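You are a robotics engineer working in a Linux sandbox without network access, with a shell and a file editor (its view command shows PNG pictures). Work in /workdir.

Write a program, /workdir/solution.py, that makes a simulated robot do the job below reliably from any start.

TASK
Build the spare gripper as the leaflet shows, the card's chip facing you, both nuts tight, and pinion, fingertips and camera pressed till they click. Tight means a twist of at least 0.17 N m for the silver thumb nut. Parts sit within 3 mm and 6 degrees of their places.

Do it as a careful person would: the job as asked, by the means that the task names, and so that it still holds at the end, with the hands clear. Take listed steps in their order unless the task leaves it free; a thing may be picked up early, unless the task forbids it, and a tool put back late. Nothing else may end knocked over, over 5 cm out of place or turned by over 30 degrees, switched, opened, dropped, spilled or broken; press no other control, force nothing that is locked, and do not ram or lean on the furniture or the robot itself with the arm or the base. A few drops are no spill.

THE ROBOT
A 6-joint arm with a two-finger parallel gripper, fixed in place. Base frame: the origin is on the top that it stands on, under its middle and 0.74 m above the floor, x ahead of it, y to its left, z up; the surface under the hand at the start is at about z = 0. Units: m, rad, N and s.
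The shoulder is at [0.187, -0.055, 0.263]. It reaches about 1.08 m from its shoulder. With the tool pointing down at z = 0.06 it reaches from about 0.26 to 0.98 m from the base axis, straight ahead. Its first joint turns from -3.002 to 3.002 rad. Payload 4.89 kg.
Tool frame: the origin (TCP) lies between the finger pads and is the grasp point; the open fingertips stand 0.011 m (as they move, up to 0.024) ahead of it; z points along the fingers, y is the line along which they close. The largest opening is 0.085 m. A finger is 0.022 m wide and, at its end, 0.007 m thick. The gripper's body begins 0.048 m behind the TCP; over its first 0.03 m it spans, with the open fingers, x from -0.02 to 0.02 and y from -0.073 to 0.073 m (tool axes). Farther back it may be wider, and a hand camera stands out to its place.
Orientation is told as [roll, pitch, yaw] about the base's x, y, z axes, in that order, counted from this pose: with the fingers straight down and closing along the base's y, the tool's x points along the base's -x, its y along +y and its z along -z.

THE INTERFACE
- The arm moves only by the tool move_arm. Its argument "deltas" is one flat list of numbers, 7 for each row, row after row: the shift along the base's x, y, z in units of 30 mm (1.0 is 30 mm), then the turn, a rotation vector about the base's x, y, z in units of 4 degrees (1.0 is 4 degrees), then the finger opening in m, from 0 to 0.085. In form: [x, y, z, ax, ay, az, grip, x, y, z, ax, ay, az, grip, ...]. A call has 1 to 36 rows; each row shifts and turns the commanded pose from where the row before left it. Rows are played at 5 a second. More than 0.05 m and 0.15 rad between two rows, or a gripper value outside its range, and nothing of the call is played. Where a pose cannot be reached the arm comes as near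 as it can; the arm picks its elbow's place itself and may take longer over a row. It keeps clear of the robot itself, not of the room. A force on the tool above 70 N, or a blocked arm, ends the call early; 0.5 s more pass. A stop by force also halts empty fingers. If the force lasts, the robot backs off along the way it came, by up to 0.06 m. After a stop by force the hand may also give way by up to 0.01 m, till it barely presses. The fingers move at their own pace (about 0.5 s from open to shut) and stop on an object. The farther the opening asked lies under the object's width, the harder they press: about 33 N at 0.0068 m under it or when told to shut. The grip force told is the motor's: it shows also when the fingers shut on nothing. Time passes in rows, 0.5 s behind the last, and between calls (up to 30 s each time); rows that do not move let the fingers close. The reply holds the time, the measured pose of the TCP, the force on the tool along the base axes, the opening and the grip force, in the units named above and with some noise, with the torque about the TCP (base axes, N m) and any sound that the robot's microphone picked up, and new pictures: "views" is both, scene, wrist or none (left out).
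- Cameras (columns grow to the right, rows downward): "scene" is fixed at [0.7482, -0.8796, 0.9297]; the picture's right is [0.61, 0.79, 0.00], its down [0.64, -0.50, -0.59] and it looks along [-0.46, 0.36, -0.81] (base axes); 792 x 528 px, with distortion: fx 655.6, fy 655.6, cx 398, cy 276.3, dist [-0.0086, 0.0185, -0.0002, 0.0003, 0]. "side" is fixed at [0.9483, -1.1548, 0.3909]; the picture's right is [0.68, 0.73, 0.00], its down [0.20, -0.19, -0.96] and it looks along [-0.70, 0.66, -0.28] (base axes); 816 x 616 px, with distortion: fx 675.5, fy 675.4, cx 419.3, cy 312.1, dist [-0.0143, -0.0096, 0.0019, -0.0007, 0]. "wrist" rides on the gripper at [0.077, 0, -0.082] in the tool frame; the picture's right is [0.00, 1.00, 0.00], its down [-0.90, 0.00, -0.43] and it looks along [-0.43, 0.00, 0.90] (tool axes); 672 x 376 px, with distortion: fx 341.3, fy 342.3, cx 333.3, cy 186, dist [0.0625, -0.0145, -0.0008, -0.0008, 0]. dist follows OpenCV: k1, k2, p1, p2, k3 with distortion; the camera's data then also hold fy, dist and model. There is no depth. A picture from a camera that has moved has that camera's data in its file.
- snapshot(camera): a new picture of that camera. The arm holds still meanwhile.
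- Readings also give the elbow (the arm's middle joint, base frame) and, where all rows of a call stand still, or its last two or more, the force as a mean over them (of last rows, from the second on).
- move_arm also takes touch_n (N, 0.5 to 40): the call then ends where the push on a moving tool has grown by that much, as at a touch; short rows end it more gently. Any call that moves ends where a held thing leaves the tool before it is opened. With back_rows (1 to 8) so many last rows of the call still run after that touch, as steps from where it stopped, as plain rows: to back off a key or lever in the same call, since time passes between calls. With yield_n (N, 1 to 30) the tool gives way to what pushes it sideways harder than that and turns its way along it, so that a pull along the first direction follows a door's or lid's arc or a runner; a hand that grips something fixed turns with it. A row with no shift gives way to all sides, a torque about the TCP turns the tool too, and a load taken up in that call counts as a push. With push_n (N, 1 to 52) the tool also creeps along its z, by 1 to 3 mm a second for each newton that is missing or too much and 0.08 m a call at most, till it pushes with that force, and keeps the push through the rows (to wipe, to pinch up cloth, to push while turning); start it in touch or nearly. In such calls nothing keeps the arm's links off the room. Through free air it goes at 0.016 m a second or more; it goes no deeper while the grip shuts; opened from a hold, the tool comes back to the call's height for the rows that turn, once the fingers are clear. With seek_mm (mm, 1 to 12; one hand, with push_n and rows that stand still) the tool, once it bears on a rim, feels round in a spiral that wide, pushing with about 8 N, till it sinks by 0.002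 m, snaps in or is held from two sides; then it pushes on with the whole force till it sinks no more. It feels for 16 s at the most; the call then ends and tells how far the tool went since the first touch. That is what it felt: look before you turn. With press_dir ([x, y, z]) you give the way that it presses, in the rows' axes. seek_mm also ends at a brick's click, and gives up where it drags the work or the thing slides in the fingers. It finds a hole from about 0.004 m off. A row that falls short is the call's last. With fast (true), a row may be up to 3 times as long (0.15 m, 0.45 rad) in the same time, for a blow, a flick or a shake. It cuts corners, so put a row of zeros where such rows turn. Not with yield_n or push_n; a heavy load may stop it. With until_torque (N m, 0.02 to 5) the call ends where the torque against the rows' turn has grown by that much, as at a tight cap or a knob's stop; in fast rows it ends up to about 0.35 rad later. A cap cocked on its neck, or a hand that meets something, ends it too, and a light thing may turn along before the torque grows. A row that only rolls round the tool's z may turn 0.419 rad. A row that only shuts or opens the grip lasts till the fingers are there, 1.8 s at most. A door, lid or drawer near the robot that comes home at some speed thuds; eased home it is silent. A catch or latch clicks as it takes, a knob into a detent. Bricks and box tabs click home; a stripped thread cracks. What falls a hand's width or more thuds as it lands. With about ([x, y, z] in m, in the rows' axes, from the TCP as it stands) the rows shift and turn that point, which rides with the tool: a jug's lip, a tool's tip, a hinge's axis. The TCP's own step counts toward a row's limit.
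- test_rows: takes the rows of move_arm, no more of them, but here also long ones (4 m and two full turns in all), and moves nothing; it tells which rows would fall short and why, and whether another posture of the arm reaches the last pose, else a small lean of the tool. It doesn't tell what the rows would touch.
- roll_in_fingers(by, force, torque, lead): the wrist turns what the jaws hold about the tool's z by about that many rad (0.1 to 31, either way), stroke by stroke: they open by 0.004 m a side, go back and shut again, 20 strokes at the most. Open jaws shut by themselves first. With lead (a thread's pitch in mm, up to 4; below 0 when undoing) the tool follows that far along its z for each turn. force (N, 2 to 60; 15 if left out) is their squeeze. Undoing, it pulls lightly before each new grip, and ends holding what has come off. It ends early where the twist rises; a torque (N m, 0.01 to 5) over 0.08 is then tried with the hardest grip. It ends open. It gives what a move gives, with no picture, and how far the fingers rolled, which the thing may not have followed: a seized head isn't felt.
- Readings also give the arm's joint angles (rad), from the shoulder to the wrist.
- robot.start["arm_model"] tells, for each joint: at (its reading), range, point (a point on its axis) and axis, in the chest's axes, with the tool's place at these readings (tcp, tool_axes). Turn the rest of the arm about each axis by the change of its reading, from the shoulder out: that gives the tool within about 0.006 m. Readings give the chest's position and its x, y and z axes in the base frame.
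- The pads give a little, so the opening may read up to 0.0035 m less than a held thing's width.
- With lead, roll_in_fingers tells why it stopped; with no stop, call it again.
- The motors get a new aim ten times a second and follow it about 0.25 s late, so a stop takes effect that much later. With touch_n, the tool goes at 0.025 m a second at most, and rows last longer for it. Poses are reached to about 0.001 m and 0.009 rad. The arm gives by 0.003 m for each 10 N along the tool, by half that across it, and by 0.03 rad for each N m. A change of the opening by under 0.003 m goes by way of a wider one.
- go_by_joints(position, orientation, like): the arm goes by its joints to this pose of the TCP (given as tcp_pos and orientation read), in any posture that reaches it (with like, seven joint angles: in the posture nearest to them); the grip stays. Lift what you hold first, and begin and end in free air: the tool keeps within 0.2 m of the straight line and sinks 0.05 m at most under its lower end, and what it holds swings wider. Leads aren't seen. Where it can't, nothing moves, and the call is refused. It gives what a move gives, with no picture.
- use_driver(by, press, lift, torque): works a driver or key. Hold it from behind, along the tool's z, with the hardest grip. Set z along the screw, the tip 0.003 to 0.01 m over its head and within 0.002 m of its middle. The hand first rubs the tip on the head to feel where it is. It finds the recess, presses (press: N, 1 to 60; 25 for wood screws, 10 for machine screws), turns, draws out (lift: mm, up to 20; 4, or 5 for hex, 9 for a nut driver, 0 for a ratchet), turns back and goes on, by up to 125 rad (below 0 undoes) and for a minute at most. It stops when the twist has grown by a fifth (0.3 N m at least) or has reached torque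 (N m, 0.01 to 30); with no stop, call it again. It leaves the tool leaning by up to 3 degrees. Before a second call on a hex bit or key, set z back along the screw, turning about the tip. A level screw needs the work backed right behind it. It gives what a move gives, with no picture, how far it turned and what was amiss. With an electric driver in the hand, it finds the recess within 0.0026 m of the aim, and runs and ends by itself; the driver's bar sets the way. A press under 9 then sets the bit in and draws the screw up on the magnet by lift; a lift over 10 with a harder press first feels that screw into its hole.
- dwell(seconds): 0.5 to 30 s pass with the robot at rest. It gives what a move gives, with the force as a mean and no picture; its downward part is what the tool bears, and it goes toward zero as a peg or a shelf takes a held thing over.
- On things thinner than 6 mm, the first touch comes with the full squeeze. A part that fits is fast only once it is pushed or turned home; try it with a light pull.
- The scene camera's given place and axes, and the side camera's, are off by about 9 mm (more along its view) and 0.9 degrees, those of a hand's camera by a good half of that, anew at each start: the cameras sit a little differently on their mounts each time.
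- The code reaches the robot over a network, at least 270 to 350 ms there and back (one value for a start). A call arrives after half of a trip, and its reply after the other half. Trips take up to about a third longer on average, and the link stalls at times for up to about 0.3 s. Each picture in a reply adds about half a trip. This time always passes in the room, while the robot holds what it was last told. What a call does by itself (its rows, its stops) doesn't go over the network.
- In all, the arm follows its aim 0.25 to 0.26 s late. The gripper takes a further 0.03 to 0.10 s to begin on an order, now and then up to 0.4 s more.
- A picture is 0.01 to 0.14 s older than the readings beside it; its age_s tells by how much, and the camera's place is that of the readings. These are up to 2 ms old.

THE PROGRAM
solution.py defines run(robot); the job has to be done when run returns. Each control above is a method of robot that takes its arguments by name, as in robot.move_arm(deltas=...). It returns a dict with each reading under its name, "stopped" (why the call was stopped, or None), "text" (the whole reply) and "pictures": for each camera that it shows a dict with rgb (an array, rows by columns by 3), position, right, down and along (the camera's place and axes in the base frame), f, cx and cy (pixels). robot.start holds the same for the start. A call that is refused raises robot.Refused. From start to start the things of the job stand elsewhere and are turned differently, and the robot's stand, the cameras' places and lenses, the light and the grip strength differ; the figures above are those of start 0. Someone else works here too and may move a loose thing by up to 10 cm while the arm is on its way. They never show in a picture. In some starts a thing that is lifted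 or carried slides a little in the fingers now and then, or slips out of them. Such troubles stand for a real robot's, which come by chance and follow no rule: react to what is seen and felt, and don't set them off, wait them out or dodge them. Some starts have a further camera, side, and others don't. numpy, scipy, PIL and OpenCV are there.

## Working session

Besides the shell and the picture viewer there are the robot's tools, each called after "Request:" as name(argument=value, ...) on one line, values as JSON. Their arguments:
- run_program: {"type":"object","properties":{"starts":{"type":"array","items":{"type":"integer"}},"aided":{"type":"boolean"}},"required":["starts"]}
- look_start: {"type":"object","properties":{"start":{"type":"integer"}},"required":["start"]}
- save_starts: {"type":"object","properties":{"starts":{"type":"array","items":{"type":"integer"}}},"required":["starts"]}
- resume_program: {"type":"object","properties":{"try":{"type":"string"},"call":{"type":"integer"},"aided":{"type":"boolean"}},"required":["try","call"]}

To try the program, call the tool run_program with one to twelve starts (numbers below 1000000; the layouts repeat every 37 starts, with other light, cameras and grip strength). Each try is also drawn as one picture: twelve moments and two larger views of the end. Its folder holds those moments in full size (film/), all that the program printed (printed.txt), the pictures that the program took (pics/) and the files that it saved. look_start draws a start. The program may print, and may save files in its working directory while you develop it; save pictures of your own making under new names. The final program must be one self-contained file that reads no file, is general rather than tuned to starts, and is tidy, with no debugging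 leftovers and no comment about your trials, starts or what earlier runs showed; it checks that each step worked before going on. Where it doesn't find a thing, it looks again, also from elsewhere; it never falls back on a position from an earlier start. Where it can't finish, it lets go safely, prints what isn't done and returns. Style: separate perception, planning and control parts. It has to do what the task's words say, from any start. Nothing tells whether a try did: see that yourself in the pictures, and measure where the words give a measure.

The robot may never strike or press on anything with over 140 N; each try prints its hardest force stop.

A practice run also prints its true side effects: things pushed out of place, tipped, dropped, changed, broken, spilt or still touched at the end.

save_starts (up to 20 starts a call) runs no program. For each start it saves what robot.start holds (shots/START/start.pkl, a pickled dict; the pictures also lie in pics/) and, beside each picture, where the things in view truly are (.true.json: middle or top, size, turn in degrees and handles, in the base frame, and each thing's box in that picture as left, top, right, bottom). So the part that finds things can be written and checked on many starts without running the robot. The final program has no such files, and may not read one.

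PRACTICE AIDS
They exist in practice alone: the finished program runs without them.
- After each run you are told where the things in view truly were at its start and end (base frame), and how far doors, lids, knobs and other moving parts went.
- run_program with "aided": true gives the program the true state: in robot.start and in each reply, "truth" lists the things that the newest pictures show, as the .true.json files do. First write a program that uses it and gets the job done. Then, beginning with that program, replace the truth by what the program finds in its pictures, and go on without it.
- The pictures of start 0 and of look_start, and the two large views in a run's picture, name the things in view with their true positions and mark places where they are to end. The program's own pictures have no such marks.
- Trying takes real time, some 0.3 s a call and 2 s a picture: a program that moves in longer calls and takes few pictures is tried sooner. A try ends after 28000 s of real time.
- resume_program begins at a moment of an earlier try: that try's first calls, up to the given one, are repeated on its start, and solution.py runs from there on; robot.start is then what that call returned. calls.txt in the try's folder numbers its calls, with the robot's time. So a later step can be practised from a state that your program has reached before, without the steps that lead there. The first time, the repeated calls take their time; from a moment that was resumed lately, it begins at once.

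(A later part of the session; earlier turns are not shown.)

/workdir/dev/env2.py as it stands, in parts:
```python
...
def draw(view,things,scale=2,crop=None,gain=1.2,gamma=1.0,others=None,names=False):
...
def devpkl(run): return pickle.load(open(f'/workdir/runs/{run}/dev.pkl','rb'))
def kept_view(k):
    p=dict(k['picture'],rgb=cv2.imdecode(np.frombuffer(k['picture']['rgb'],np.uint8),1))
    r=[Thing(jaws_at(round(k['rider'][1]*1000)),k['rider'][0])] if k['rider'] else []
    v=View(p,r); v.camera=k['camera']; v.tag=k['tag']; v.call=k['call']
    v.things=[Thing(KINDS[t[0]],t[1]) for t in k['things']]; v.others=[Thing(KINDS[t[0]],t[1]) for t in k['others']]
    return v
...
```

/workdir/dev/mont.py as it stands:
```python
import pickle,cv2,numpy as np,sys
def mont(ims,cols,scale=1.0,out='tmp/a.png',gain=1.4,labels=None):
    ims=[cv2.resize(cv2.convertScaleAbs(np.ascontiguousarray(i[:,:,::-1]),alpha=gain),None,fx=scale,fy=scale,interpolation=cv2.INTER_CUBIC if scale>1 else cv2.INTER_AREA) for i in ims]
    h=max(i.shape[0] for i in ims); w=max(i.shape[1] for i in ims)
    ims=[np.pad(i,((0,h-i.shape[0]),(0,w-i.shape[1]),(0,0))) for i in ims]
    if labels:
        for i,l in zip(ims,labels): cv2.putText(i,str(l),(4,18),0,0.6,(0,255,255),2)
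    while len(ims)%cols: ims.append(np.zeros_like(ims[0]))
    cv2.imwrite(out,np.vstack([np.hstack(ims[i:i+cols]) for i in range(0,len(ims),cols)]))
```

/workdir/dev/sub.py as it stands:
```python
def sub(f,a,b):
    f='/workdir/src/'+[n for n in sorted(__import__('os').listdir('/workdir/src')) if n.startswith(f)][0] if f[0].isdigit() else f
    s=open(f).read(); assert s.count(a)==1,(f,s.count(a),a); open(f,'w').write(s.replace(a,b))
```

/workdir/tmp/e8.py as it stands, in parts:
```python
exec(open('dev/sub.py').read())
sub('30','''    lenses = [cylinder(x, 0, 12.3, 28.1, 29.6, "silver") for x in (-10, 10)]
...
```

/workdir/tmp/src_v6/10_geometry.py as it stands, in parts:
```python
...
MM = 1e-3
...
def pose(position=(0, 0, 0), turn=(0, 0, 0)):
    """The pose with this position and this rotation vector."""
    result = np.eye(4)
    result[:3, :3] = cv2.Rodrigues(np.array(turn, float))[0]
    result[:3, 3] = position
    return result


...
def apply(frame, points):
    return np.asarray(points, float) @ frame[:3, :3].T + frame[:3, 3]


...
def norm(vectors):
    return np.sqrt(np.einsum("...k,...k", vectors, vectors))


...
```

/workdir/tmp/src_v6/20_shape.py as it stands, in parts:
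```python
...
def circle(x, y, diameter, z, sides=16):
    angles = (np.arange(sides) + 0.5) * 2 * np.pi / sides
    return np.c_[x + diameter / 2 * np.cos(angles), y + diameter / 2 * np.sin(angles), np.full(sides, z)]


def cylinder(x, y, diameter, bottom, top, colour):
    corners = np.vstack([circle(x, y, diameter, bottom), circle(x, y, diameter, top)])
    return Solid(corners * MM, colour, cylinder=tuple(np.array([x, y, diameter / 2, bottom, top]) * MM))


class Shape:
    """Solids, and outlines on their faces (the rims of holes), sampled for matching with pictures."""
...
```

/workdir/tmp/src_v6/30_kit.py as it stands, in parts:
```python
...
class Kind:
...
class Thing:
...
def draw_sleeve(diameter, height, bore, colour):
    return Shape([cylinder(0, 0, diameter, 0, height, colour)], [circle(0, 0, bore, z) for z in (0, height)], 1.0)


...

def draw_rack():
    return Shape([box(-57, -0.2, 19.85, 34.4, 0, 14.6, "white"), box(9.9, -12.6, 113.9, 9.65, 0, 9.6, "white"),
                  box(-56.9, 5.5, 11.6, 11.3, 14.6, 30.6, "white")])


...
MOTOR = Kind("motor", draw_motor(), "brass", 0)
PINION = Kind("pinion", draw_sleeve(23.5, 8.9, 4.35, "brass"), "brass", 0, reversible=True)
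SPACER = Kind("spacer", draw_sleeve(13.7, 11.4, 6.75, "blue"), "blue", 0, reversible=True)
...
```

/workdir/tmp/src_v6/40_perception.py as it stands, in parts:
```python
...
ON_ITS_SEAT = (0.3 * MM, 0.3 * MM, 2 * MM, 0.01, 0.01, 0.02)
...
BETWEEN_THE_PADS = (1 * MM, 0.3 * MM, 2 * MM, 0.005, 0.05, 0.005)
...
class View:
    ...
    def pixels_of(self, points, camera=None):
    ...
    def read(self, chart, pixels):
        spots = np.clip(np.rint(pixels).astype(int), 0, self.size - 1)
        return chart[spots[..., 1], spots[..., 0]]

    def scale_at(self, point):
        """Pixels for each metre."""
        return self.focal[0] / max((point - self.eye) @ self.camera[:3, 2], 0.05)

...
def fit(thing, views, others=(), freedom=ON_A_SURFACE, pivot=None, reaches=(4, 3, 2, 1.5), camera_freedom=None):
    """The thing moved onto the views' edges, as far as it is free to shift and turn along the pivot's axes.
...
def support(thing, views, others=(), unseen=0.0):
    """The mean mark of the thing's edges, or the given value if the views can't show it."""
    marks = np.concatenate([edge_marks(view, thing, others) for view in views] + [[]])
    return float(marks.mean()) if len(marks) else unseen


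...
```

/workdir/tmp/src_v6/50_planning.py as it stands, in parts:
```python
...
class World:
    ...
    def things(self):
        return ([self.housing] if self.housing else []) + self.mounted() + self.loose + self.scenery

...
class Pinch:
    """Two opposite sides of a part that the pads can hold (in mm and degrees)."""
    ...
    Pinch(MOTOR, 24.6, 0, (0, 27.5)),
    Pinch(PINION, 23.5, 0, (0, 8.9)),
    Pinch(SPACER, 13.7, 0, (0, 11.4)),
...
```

```bash
cd /workdir; cat tmp/mc.py; cat tmp/n15.py; cat dev/ex_drop2.py; ls runs; ls runs/028_start46 | head -30
```

```text
exec(open('dev/env2.py').read())
runs=['027_start44','027_start51','027_start54','027_start66','027_start41']
S={r:devpkl(r)['states'] for r in runs}
def world(r,name):
    s=S[r][name]; return World(**{k:unstate(v) for k,v in s['world'].items()}),ArmModel(s['start'])
def sample(rng):
    r=rng.choice(runs); step=STEPS[rng.integers(20)]
    if step.name not in S[r]: return sample(rng)
    w,m=world(r,step.name); src=next(t for t in w.loose if t.kind is step.kind); w.loose.remove(src)
    while True:
        spot=src.middle+rng.uniform()*(w.goal(step).middle-src.middle)+rng.normal(0,0.04,3)
        rests=step.kind.rests[0 if step.kind.stands else 1:]; rest=rests[rng.integers(len(rests))]
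        p=Thing(step.kind,upright(*spot[:2],0,rng.uniform(0,6.28))@shifted(rest,-apply(rest,step.kind.shape.middle)*(1,1,0)))
        if room_between([p],w.things,0.002)<0.0003 or min(t.distance(p.middle[None])[0] for t in w.things)<0: continue
        if rng.uniform()<0.5:
            a=rng.uniform(0,6.28); d=np.array([np.cos(a),np.sin(a),0])*0.001
            for _ in range(50):
                q=p.at(shifted(p.frame,d))
                if room_between([q],w.things,0.002)<0.0003: break
                p=q
        if -0.15<p.middle[0]<0.5: break
    w.loose.append(p); return r,step,w,m,p
if __name__=='__main__':
    rng=np.random.default_rng(int(sys.argv[1])); out=[]
    for i in range(int(sys.argv[2])):
        r,step,w,m,p=sample(rng); t0=time.time(); res=None
        for si,std in enumerate((FIRM,BARE,CRAMPED)):
            for ti,t in enumerate(targets(w,step)):
                if next(transfers(m,w,[p],t,std),None): res=(si,ti); break
            if res: break
        near=sorted((room_between([p],[t],0.03)/MM,t.kind.name) for t in p.apart_from(w.things))[:2]
        print(i,r,step.name,(p.middle-w.housing.frame[:3,3])/MM,p.frame[2,:3],res,[(round(a),b) for a,b in near if a<30],round(time.time()-t0),flush=True)
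        out.append((r,step.name,p.frame,res)); pickle.dump(out,open(f'tmp/mc_{sys.argv[1]}.pkl','wb'))
import sys; ids=list(map(int,sys.argv[1:])); __name__='x'
exec(open('tmp/mc.py').read())
import collections
O=pickle.load(open('tmp/mc_0.pkl','rb'))
def case(i):
    r,name,frame,res=O[i]; step=next(s for s in STEPS if s.name==name); w,m=world(r,name); w.loose.remove(next(t for t in w.loose if t.kind is step.kind)); p=Thing(step.kind,frame); w.loose.append(p); return w,m,step,p
def why(m,tool,things):
    a=m.angles_for(tool)
    if a is None: return 'reach'
    b=(a<m.limits[:,0])|(a>m.limits[:,1])
    if b.any(): return f'limit{np.flatnonzero(b)}'
    if m.solve(tool) is None: return 'wall/bench'
    for t in things:
        if m.solve(tool,[t]) is None: return 'arm-'+t.kind.name
for i in ids:
    w,m,step,p=case(i); src=site_of(p); n=collections.Counter()
    for pinch in PINCHES:
        if pinch.kind is not p.kind: continue
        for att in pinch.attitudes():
            fs=src.frames_for(att)
            if not fs: n[pinch.width,'att']+=1; continue
            gs=sorted(pinch.grips(att,[src.floor_in(fs[0])],BARE),key=lambda g:-g.merit)
            if not gs: n[pinch.width,'nogrip']+=1; continue
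            for f in fs:
                y=why(m,f@gs[0].tool,w.things)
                if y: n[pinch.width,y]+=1
                else: n[pinch.width,'ok' if any(stances(w,src,[(f,0)],g,BARE.gaps) for g in gs[:6]) else 'room']+=1
    print(i,step.name,p.middle/MM,p.frame[2,:3],round(yaw_of(p.frame)/DEG),{k:v for k,v in n.items() if k[1]!='att'},flush=True)
_WHICH={102: 0, 78: 1, 60: 2, 62: 3, 87: 4, 104: 5}
_GROUPS=[['left spacer','right spacer','back roller','cover','left nut','card'],['motor','pinion','bracket','camera','card'],['left rack','right rack','left finger','left fingertip','left end stop'],
         ['left spacer','right spacer','cover','left nut','right nut','card'],['motor','front roller','right end stop','bracket','camera'],['left rack','right rack','right finger','right fingertip','back roller']]
_NEEDS={'pinion':'motor','camera':'bracket','left finger':'left rack','right finger':'right rack','left fingertip':'left finger','right fingertip':'right finger','cover':'right spacer','left nut':'cover','right nut':'cover'}
_SPARED={'right spacer','left rack'}
def experiment(b):
    arm,w=b.arm,b.world; b.lookout.survey(); checkpoint(b,'motor')
    seed=int(abs(w.loose[0].middle[0])*1e5); rng=np.random.default_rng(seed)
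    tr=arm.robot.start['truth']; tr=tr.get('things',tr) if isinstance(tr,dict) else tr
    cover=[t for t in tr if 'cover' in t['name']][0]
    group=_GROUPS[_WHICH[min(_WHICH,key=lambda k:abs(k-cover['yaw']))]]; dropped=set(_SPARED); deliver=b.deliver
    def dropping(step):
        if step.name in dropped: return deliver(step)
        dropped.add(step.name)
        bench=step.name in('card','right nut')
        for _ in range(60):
            if bench:
                spot=np.array([rng.uniform(0.2,0.45),arm.aim[1,3]+rng.uniform(-0.12,0.12),0.03])
                if min(t.distance(spot[None])[0] for t in w.things)<0.04 or not 0.36<norm(spot[:2])<0.88: continue
                tool=upright(0,0,0,rng.uniform(-0.4,0.4))@arm.aim@pose(turn=(0,rng.choice([-1,1])*rng.uniform(45,60)*DEG,0))
            else:
                spot=w.goal(step).middle+np.r_[rng.uniform(-0.03,0.03,2),0]
                tool=upright(0,0,0,rng.uniform(-0.4,0.4))@arm.aim
            tool=arm.above(shifted(tool,spot-arm.held.part_at(tool).middle))
            if lean_of(tool)<61*DEG and arm.model.solve(tool,w.things) is not None and arm.can_travel(tool): break
        else: return deliver(step)
        arm.travel(tool); place=arm.part.middle; trace('DROP',step.name,place/MM,slant_of(arm.part.frame)/DEG)
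        arm.let_go(8*MM); arm.play([],still=5); raise Lost(place)
    b.deliver=dropping
    for step in STEPS:
        if step.name not in group or (step.name in _NEEDS and _NEEDS[step.name] not in w.done): continue
        try: b.mount(step)
        except (Trouble,Hindered) as e:
            trace('FAILED',step.name,e); print('FAILED',step.name,e); b.missing=None
            try:
                if arm.held: arm.travel(arm.above(shifted(arm.aim,np.r_[w.free_spot(),0]-arm.aim[:3,3]))); arm.let_go(8*MM)
            except (Lost,Hindered): arm.held=None
    print(w.done)
003_start4
004_start0
005_start0
006_start0
007_start0
008_start0
009_start1
009_start12
009_start13
009_start2
009_start3
009_start4
009_start5
009_start8
010_start1
011_start1
012_start1
013_start0
014_start0
015_start1
015_start10
015_start2
015_start4
015_start5
015_start6
015_start8
015_start9
017_start1
017_start11
017_start14
017_start17
017_start20
017_start23
017_start26
017_start6
018_start0
019_start0
020_start11
020_start3
020_start5
020_start6
021_start12
021_start14
021_start17
021_start18
021_start29
021_start7
022_start15
022_start16
022_start17
022_start19
022_start29
022_start7
023_start15
024_start15
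024_start16
024_start17
024_start18
024_start22
024_start24
025_start21
025_start25
025_start27
025_start28
025_start30
025_start31
026_start21
026_start25
026_start27
026_start28
026_start30
026_start31
027_start41
027_start44
027_start47
027_start51
027_start54
027_start66
028_start40
028_start42
028_start43
028_start45
028_start46
028_start48
calls.txt
dev.pkl
film
film.png
pics
printed.txt
solution.py
trace.txt
```

```bash
cd /workdir; export OMP_NUM_THREADS=1 OPENBLAS_NUM_THREADS=1; cat > tmp/p1.py <<'E'
exec(open('dev/env2.py').read())
runs=['028_start40','028_start42','028_start43','028_start45','028_start48','027_start44','027_start51']
V=[]
for r in runs:
    for k in devpkl(r)['kept']:
        if k['tag'] in('sight','hold','load','placed') and k['things'] and k['things'][0][0]=='pinion':
            v=kept_view(k); v.run=r; V.append(v)
print(len(V))
for d in (23.5,22.5,21.5,20.5,19.5):
  for h in (8.9,):
    K=Kind("pinion", draw_sleeve(d, h, 4.35, "brass"), "brass", 0, reversible=True)
    res={}
    for v in V:
        t=Thing(K,v.things[0].frame); oth=[o for o in v.others if o.kind is not PINION]
        if v.tag in('hold','load'): f=fit(t,[v],(),BETWEEN_THE_PADS,pose(t.middle),(3,2,1.5))
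        elif v.tag=='placed': f=fit(t,[v],oth,ON_ITS_SEAT)
        else: f=fit(t,[v],oth)
        res.setdefault(v.tag,[]).append((support(f,[v],oth),norm(f.middle-t.middle)/MM))
    print(d,h,{k:np.round(np.mean(x,0),2).tolist() for k,x in res.items()})
ims=[draw(v,v.things,scale=5,crop=15,others=v.others) for v in V[:12]]
mont(ims,4,gain=1.0)
E
timeout 500 python3 tmp/p1.py
```

```text
83
23.5 8.9 {'sight': [0.58, 0.09], 'hold': [0.5, 0.82], 'placed': [0.59, 0.53], 'load': [0.6, 0.35]}
22.5 8.9 {'sight': [0.49, 0.62], 'hold': [0.56, 2.17], 'placed': [0.56, 1.02], 'load': [0.66, 3.18]}
21.5 8.9 {'sight': [0.66, 1.1], 'hold': [0.61, 1.52], 'placed': [0.69, 1.28], 'load': [0.66, 5.18]}
20.5 8.9 {'sight': [0.51, 1.1], 'hold': [0.58, 2.91], 'placed': [0.58, 1.93], 'load': [0.51, 3.46]}
19.5 8.9 {'sight': [0.33, 0.65], 'hold': [0.51, 3.89], 'placed': [0.39, 1.86], 'load': [0.33, 1.67]}
```

View /workdir/tmp/a.png

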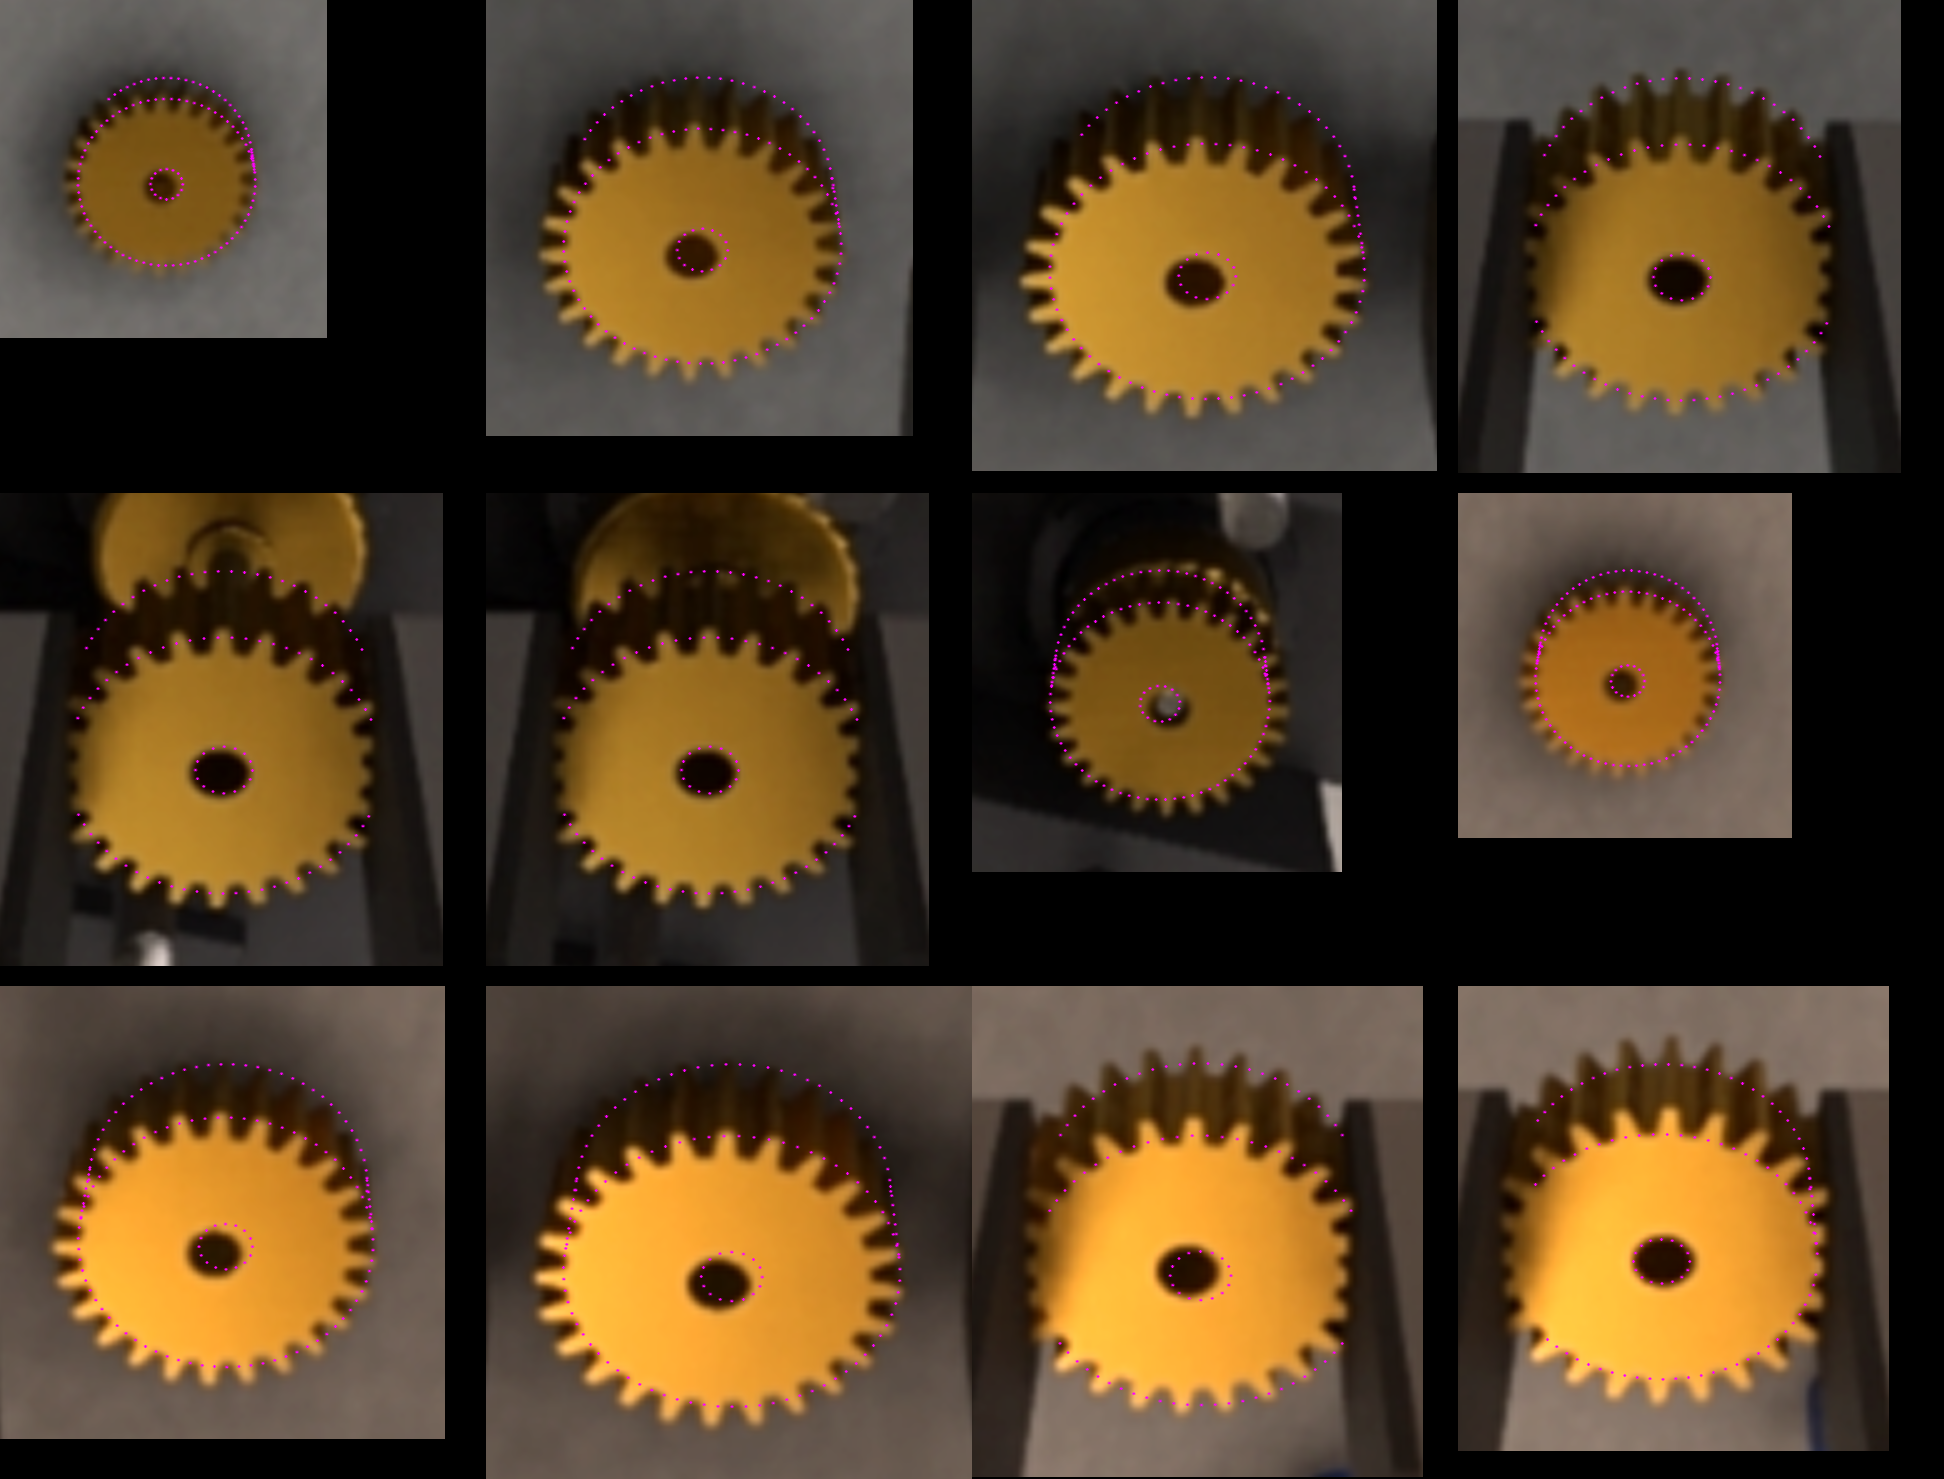

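```bash
cd /workdir; export OMP_NUM_THREADS=1 OPENBLAS_NUM_THREADS=1; cat > tmp/p2.py <<'E'
exec(open('dev/env2.py').read())
runs=['028_start40','028_start42','028_start43','028_start45','028_start48','027_start44','027_start51']
V=[]
for r in runs:
    for k in devpkl(r)['kept']:
        if k['tag'] in('sight','hold','load','placed') and k['things'] and k['things'][0][0]=='pinion':
            v=kept_view(k); v.run=r; V.append(v)
def hole(v,t):
    c=v.pixels_of(apply(t.frame,[(0,0,0.0089)]))[0]; r=int(4*MM*v.scale_at(t.middle)); x,y=np.rint(c).astype(int)
    p=v.image[y-r:y+r+1,x-r:x+r+1,0]; w=np.maximum(0,0.6*np.percentile(p,80)-p); yy,xx=np.mgrid[-r:r+1,-r:r+1]
    return (np.array([x+(w*xx).sum()/w.sum(),y+(w*yy).sum()/w.sum()])-c)/v.scale_at(t.middle)/MM
def shape(d,rings,bore=4.1):
    return Shape([cylinder(0, 0, d, 0, 8.9, "brass")], [circle(0, 0, bore, z) for z in (0, 8.9)]+[circle(0,0,x,z,32) for x in rings for z in(0,8.9)], 1.0)
for d,rings in ((23.5,()),(21.5,()),(21.8,()),(21.5,(25.3,)),(21.8,(25.,)),(25.2,(21.6,))):
    K=Kind("pinion", shape(d,rings), "brass", 0, reversible=True)
    res={}
    for v in V:
        t=Thing(K,v.things[0].frame); oth=[o for o in v.others if o.kind is not PINION]
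        if v.tag=='sight':
            f=fit(t,[v],oth); res.setdefault(v.tag,[]).append((support(f,[v],oth),norm(hole(v,f))))
        elif v.tag=='placed':
            f=fit(t,[v],oth,ON_ITS_SEAT); res.setdefault(v.tag,[]).append((support(f,[v],oth),(f.middle-t.middle)[2]/MM))
    print(d,rings,{k:np.round(np.mean(x,0),2).tolist() for k,x in res.items()})
E
timeout 500 python3 tmp/p2.py
```

```text
23.5 () {'sight': [0.58, 3.51], 'placed': [0.59, -0.32]}
21.5 () {'sight': [0.66, 3.38], 'placed': [0.68, 0.31]}
21.8 () {'sight': [0.62, 3.37], 'placed': [0.65, -0.37]}
21.5 (25.3,) {'sight': [0.65, 3.4], 'placed': [0.65, 0.64]}
21.8 (25.0,) {'sight': [0.61, 3.34], 'placed': [0.62, 0.14]}
25.2 (21.6,) {'sight': [0.71, 3.4], 'placed': [0.72, 0.74]}
```

```bash
cd /workdir; export OMP_NUM_THREADS=1 OPENBLAS_NUM_THREADS=1; python3 - <<'E'
s=open('tmp/p2.py').read()
s=s.replace("c=v.pixels_of(apply(t.frame,[(0,0,0.0089)]))[0]","c=v.pixels_of(t.middle+(0,0,0.00445))")
s=s.replace("for d,rings in ((23.5,()),(21.5,()),(21.8,()),(21.5,(25.3,)),(21.8,(25.,)),(25.2,(21.6,))):","for d,rings in ((23.5,()),(21.4,()),(25.2,(21.6,)),(25.2,(21.2,)),(25.5,(21.4,)),(24.9,(21.4,))):")
open('tmp/p2.py','w').write(s)
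E
timeout 500 python3 tmp/p2.py
```

```text
23.5 () {'sight': [0.58, 1.02], 'placed': [0.59, -0.32]}
21.4 () {'sight': [0.66, 0.09], 'placed': [0.68, 0.56]}
25.2 (21.6,) {'sight': [0.71, 0.08], 'placed': [0.72, 0.74]}
25.2 (21.2,) {'sight': [0.71, 0.1], 'placed': [0.72, 1.4]}
25.5 (21.4,) {'sight': [0.72, 0.11], 'placed': [0.73, 0.73]}
24.9 (21.4,) {'sight': [0.69, 0.07], 'placed': [0.72, 1.23]}
```

```bash
cd /workdir; for r in runs/028_start4* runs/027_start*; do grep -A8 "pinion pick" $r/trace.txt | grep closed | awk '{printf "%s ", $3}'; done; echo; grep -h " closed " runs/028_start40/trace.txt | awk '{printf "%s ", $3}'; echo; grep -h " pick " runs/028_start40/trace.txt | sed 's/.* w \([0-9.]*\) .*/\1/' | tr '\n' ' '
```

```text
23.60 23.20 23.50 23.70 23.10 23.60 23.10 23.30 22.50 23.10 23.60 23.90 23.10 23.30 22.80 
24.20 23.60 14.10 13.70 16.00 16.10 14.10 13.90 12.00 11.90 11.90 56.20 24.30 25.10 17.70 35.90 20.30 20.00 16.00 16.10 16.20 42.10 
24.60 23.50 13.70 13.70 15.60 15.60 13.85 13.85 11.60 11.60 11.60 55.70 23.90 23.90 17.00 35.80 19.50 19.50 15.70 15.70 15.70 41.60 
```

```bash
cd /workdir; python3 - <<'E'
exec(open('dev/sub.py').read())
sub('30','''def draw_rack():''','''def draw_pinion():
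    """The tips of its teeth, their roots and its bore."""
    rings = [circle(0, 0, diameter, z, sides) for diameter, sides in ((21.5, 32), (4.1, 16)) for z in (0, 8.9)]
    return Shape([cylinder(0, 0, 25.3, 0, 8.9, "brass")], rings, 1.0)


def draw_rack():''')
sub('30','draw_sleeve(23.5, 8.9, 4.35, "brass")','draw_pinion()')
sub('50','Pinch(PINION, 23.5,','Pinch(PINION, 23.9,')
E
for r in runs/021_* runs/027_* runs/028_*; do echo "== $r"; grep -E "LOST|examine|ASKEW|REVIEW| pick |left the tool" $r/trace.txt | awk '/ pick /{p=$0; next} {if(p){print substr(p,1,70); p=""}; print substr($0,1,170)}'; done | cut -c1-190
```

```text
== runs/021_start12
 176 right end stop pick [417.5 -271.9 6.6] w 13.85 yaw -60.06 lean 0.
 178 LOST [417.5 -272.0 6.6]
 191   examine end stop [418.2 -208.7 6.6] [-0.00 0.00 1.0] [[[418.1 -208.9 6.6] [-0.00 0.00 1.0] 0.91]]
== runs/021_start14
 352 bracket pick [187.7 -186.6 44.3] w 27.50 yaw -7.47 lean 21.13 0.8
 395   examine bracket [207.6 -493.3 12.2] [-1.00 -0.00 0.07] []
 401   examine bracket [340.5 -489.9 36.3] [0.00 0.00 1.0] []
 443   examine bracket [214.7 -504.6 12.2] [-1.00 -0.00 0.07] []
 470   examine bracket [208.5 -488.1 12.2] [-1.00 -0.00 0.07] []
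 529   examine bracket [203.0 -487.1 6.7] [-0.00 -1.00 0.08] []
 535   examine bracket [340.6 -489.6 36.3] [0.00 0.00 1.0] []
 549   examine bracket [277.3 -378.0 12.2] [-1.00 -0.00 0.07] []
 602   examine bracket [208.3 -487.8 12.2] [-1.00 0.00 0.07] []
 609   examine bracket [203.1 -487.1 6.7] [0.00 -1.00 0.08] []
 652   examine bracket [213.6 -499.4 12.2] [-1.00 -0.00 0.07] []
== runs/021_start17
 350 bracket pick [165.0 -191.4 44.3] w 27.50 yaw 1.64 lean 30.70 0.71
 360 LOST [164.9 -191.4 44.3]
 407 bracket pick [165.1 -191.3 44.3] w 27.50 yaw 2.14 lean 31.08 0.80
 419 LOST [165.0 -191.8 44.3]
== runs/021_start18
 153 left end stop pick [477.4 -284.8 6.6] w 13.85 yaw -44.98 lean 0.0
 161      > stopped in row 23: the held thing left the tool; the commanded pose is now the measured one
 161 LOST [298.9 -536.3 103.9]
 171   examine end stop [355.5 -507.4 6.6] [-0.00 0.00 1.0] [[[355.2 -507.8 6.6] [-0.00 -0.00 1.0] 0.86]]
 172 left end stop pick [351.6 -160.7 6.6] w 13.85 yaw -29.99 lean 0.0
 183      > stopped in row 16: the held thing left the tool; the commanded pose is now the measured one
 183 LOST [322.2 -308.8 82.5]
 196   examine end stop [367.7 -270.8 6.6] [-0.00 0.00 1.0] [[[367.7 -270.9 6.6] [-0.00 -0.00 1.0] 0.88]]
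== runs/021_start29
  53   examine motor [411.4 -593.1 18.2] [-0.00 -0.00 1.0] [[[412.9 -591.4 18.1] [-0.00 0.00 1.0] 0.74]]
  54 motor pick [412.9 -591.4 18.1] w 24.60 yaw -74.88 lean 0.00 0.96 
  90   examine pinion [432.9 -683.1 11.5] [-1.0 -0.00 0.00] [[[437.3 -688.1 4.4] [-0.00 -0.00 1.0] 0.51]]
== runs/021_start7
  54 pinion pick [417.1 -696.1 4.4] w 23.50 yaw -74.99 lean 0.00 0.79 
  56 LOST [416.6 -696.3 4.4]
  69   examine pinion [374.3 -649.8 4.4] [-0.00 -0.00 1.0] [[[374.9 -650.3 4.4] [-0.00 -0.00 1.0] 0.50]]
  91 left spacer pick [464.6 -809.3 5.7] w 13.70 yaw -75.02 lean 0.00 
  99      > stopped in row 18: the held thing left the tool; the commanded pose is now the measured one
  99 LOST [343.9 -631.8 41.3]
 112   examine spacer [402.7 -718.2 5.7] [-0.00 0.00 1.0] [[[402.6 -717.9 5.7] [-0.00 0.00 1.0] 0.86]]
 268 right rack pick [186.7 -763.3 15.3] w 11.60 yaw 3.76 lean 30.00 0
 272 LOST [186.2 -763.1 15.3]
 281   examine rack [188.3 -764.2 17.2] [0.00 1.0 0.00] [[[188.2 -763.7 17.2] [-0.00 1.0 0.00] 0.60]]
== runs/027_start41
  54 pinion pick [332.3 -750.6 4.4] w 23.50 yaw -74.83 lean 0.00 0.79 
  60      > stopped in row 10: the held thing left the tool; the commanded pose is now the measured one
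  60 LOST [332.8 -748.3 36.4]
  73   examine pinion [329.5 -744.7 4.4] [0.00 0.00 1.0] [[[328.8 -743.6 4.4] [0.00 -0.00 1.0] 0.57]]
 442 right finger pick [286.6 -224.9 36.3] w 19.50 yaw 61.49 lean 0.00
 479 LOST [429.5 -450.0 42.3]
 492   examine finger [430.3 -449.4 36.3] [-0.00 -0.00 1.0] [[[430.3 -449.4 36.3] [-0.00 -0.00 1.0] 0.81]]
== runs/027_start44
 554 left fingertip pick [313.5 -306.7 11.6] w 15.70 yaw -142.69 lean 
 556 LOST [313.5 -306.7 11.6]
 569   examine fingertip [260.8 -285.2 11.6] [-0.00 0.00 1.0] [[[260.7 -285.1 11.6] [0.00 0.00 1.0] 0.72]]
 596 right fingertip pick [286.2 -350.6 11.6] w 15.70 yaw -144.64 lean
 629 LOST [429.6 -449.5 17.6]
 642   examine fingertip [434.7 -462.1 11.0] [0.00 -1.00 -0.00] [[[434.2 -461.6 10.9] [0.00 -1.0 0.00] 0.61]]
 643 right fingertip pick [434.2 -461.7 10.9] w 15.70 yaw -67.86 lean 
 690 LOST [429.6 -449.5 17.6]
 703   examine fingertip [409.0 -465.4 7.9] [-1.0 -0.00 -0.00] [[[408.6 -465.2 7.8] [-1.0 -0.00 0.00] 0.69]]
 704 right fingertip pick [408.6 -465.2 7.8] w 21.90 yaw -66.24 lean 5
 734 LOST [429.6 -449.5 17.6]
 747   examine fingertip [391.1 -472.6 7.9] [-1.0 -0.00 -0.00] [[[390.6 -472.1 7.9] [-1.0 -0.00 0.00] 0.65]]
 748 right fingertip pick [390.6 -472.1 7.9] w 21.90 yaw -52.13 lean 5
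 798 LOST [429.6 -449.5 17.6]
 811   examine fingertip [431.5 -462.4 7.9] [-1.0 -0.00 -0.00] [[[431.0 -462.2 7.8] [-1.00 -0.00 -0.00] 0.66]]
== runs/027_start47
  32 motor pick [354.9 -536.1 18.2] w 24.60 yaw -45.14 lean 0.00 0.96 
  40      > stopped in row 15: the held thing left the tool; the commanded pose is now the measured one
  40 LOST [304.6 -509.9 105.0]
  50   examine motor [306.3 -609.7 12.1] [-1.0 -0.00 0.00] [[[306.5 -610.1 12.1] [-1.0 0.00 0.00] 0.53]]
== runs/027_start51
== runs/027_start54
 245 cover pick [348.2 -685.6 3.8] w 55.70 yaw -64.33 lean 0.00 0.67 0
 253      > stopped in row 18: the held thing left the tool; the commanded pose is now the measured one
 253 LOST [287.0 -533.3 108.4]
 283   ASKEW cover [[[363.1 -565.1 7.9] [0.05 0.07 1.00] 0.87]]
== runs/027_start66
== runs/028_start40
 236 right rack pick [39.5 -781.9 15.3] w 11.60 yaw -179.01 lean 40.00
 252 LOST [429.3 -530.4 21.3]
 263   examine rack [428.6 -530.3 15.3] [0.00 -0.00 1.0] [[[428.6 -530.1 15.3] [0.00 0.00 1.00] 0.78]]
 461 right fingertip pick [301.8 -302.4 11.6] w 15.70 yaw 14.46 lean 0
 478 LOST [429.3 -450.4 17.6]
 491   examine fingertip [428.8 -450.8 11.6] [0.00 0.00 1.0] [[[429.1 -450.8 11.6] [-0.00 0.00 1.0] 0.74]]
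== runs/028_start42
  50 pinion pick [418.2 -702.9 4.4] w 23.50 yaw -74.93 lean 0.00 0.79 
  68 LOST [430.1 -550.6 10.5]
  81   examine pinion [426.6 -546.6 4.4] [0.00 0.00 1.0] [[[427.0 -547.4 4.4] [-0.00 -0.00 1.0] 0.55]]
== runs/028_start43
 132 front roller pick [460.4 -705.9 4.1] w 15.60 yaw -74.95 lean 0.00
 134 LOST [460.7 -705.8 4.1]
 147   examine roller [413.0 -673.1 4.1] [-0.00 0.00 1.0] [[[412.6 -673.2 4.2] [-0.00 0.00 1.0] 0.76]]
 255 cover pick [327.8 -687.5 3.8] w 55.70 yaw -87.74 lean 0.00 0.67 0
 261      > stopped in row 12: the held thing left the tool; the commanded pose is now the measured one
 261 LOST [328.1 -686.0 38.8]
 274   examine cover [328.7 -687.8 3.8] [0.00 -0.00 1.0] [[[328.6 -687.8 3.9] [0.00 0.00 1.0] 0.91]]
 500 camera pick [180.4 -246.4 14.5] w 23.40 yaw -68.15 lean 10.00 1.1
 509      > heard: thud stopped in row 18: the held thing left the tool; the commanded pose is now the measured one
 509 LOST [229.6 -329.7 121.1]
 522   examine camera [193.4 -268.9 14.5] [-0.00 -0.00 1.0] [[[193.3 -269.3 14.5] [0.00 0.00 1.0] 0.70]]
== runs/028_start45
== runs/028_start46
  32 motor pick [437.6 -631.5 18.1] w 24.60 yaw -74.94 lean 0.00 0.96 
  38 LOST [438.2 -630.3 53.0]
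  47   REVIEW cover [334.9 -661.8 3.8]
  57   examine cover [334.9 -661.8 3.8] [0.00 0.00 1.0] [[[327.2 -663.6 3.8] [-0.00 -0.00 1.0] 0.76]]
  78   ASKEW motor []
  98   ASKEW motor []
== runs/028_start48
  46 motor pick [328.1 -587.4 18.2] w 24.60 yaw -15.03 lean 0.00 0.96 
  48 LOST [329.2 -587.5 18.2]
  59   examine motor [418.6 -608.9 18.2] [-0.00 -0.00 1.0] [[[418.8 -609.3 18.1] [-0.00 -0.00 1.0] 0.83]]
  60 motor pick [418.8 -609.3 18.1] w 24.60 yaw -74.81 lean 0.00 0.96 
  68      > stopped in row 11: the held thing left the tool; the commanded pose is now the measured one
  68 LOST [418.1 -609.1 52.8]
  79   examine motor [423.1 -607.5 18.1] [-0.00 -0.00 1.0] [[[422.4 -607.3 18.1] [-0.00 -0.00 1.0] 0.81]]
 104 pinion pick [423.5 -688.6 4.4] w 23.50 yaw -74.90 lean 0.00 0.79 
 113      > stopped in row 8: the held thing left the tool; the commanded pose is now the measured one
 113 LOST [426.9 -682.1 49.7]
 126   examine pinion [423.6 -690.9 4.4] [0.00 -0.00 1.0] [[[423.1 -691.0 4.4] [-0.00 0.00 1.0] 0.55]]
 127 pinion pick [423.1 -691.0 4.4] w 23.50 yaw -60.04 lean 0.00 0.79 
 146 LOST [430.5 -569.2 10.5]
 159   examine pinion [427.2 -561.7 4.4] [-0.00 0.00 1.0] [[[427.9 -563.0 4.4] [-0.00 0.00 1.0] 0.52]]
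 160 pinion pick [427.9 -563.0 4.4] w 23.50 yaw -74.96 lean 0.00 0.79 
 179 LOST [430.5 -569.2 10.5]
 192   examine pinion [426.7 -561.9 4.4] [-0.00 0.00 1.0] [[[426.2 -563.3 4.4] [0.00 0.00 1.0] 0.57]]
 602 camera pick [217.6 -156.8 14.5] w 41.60 yaw -4.63 lean 20.00 0.80
 621 LOST [430.4 -449.2 20.5]
 634   examine camera [430.5 -448.3 14.5] [-0.00 -0.00 1.0] [[[430.6 -448.5 14.5] [-0.00 0.00 1.0] 0.65]]
```

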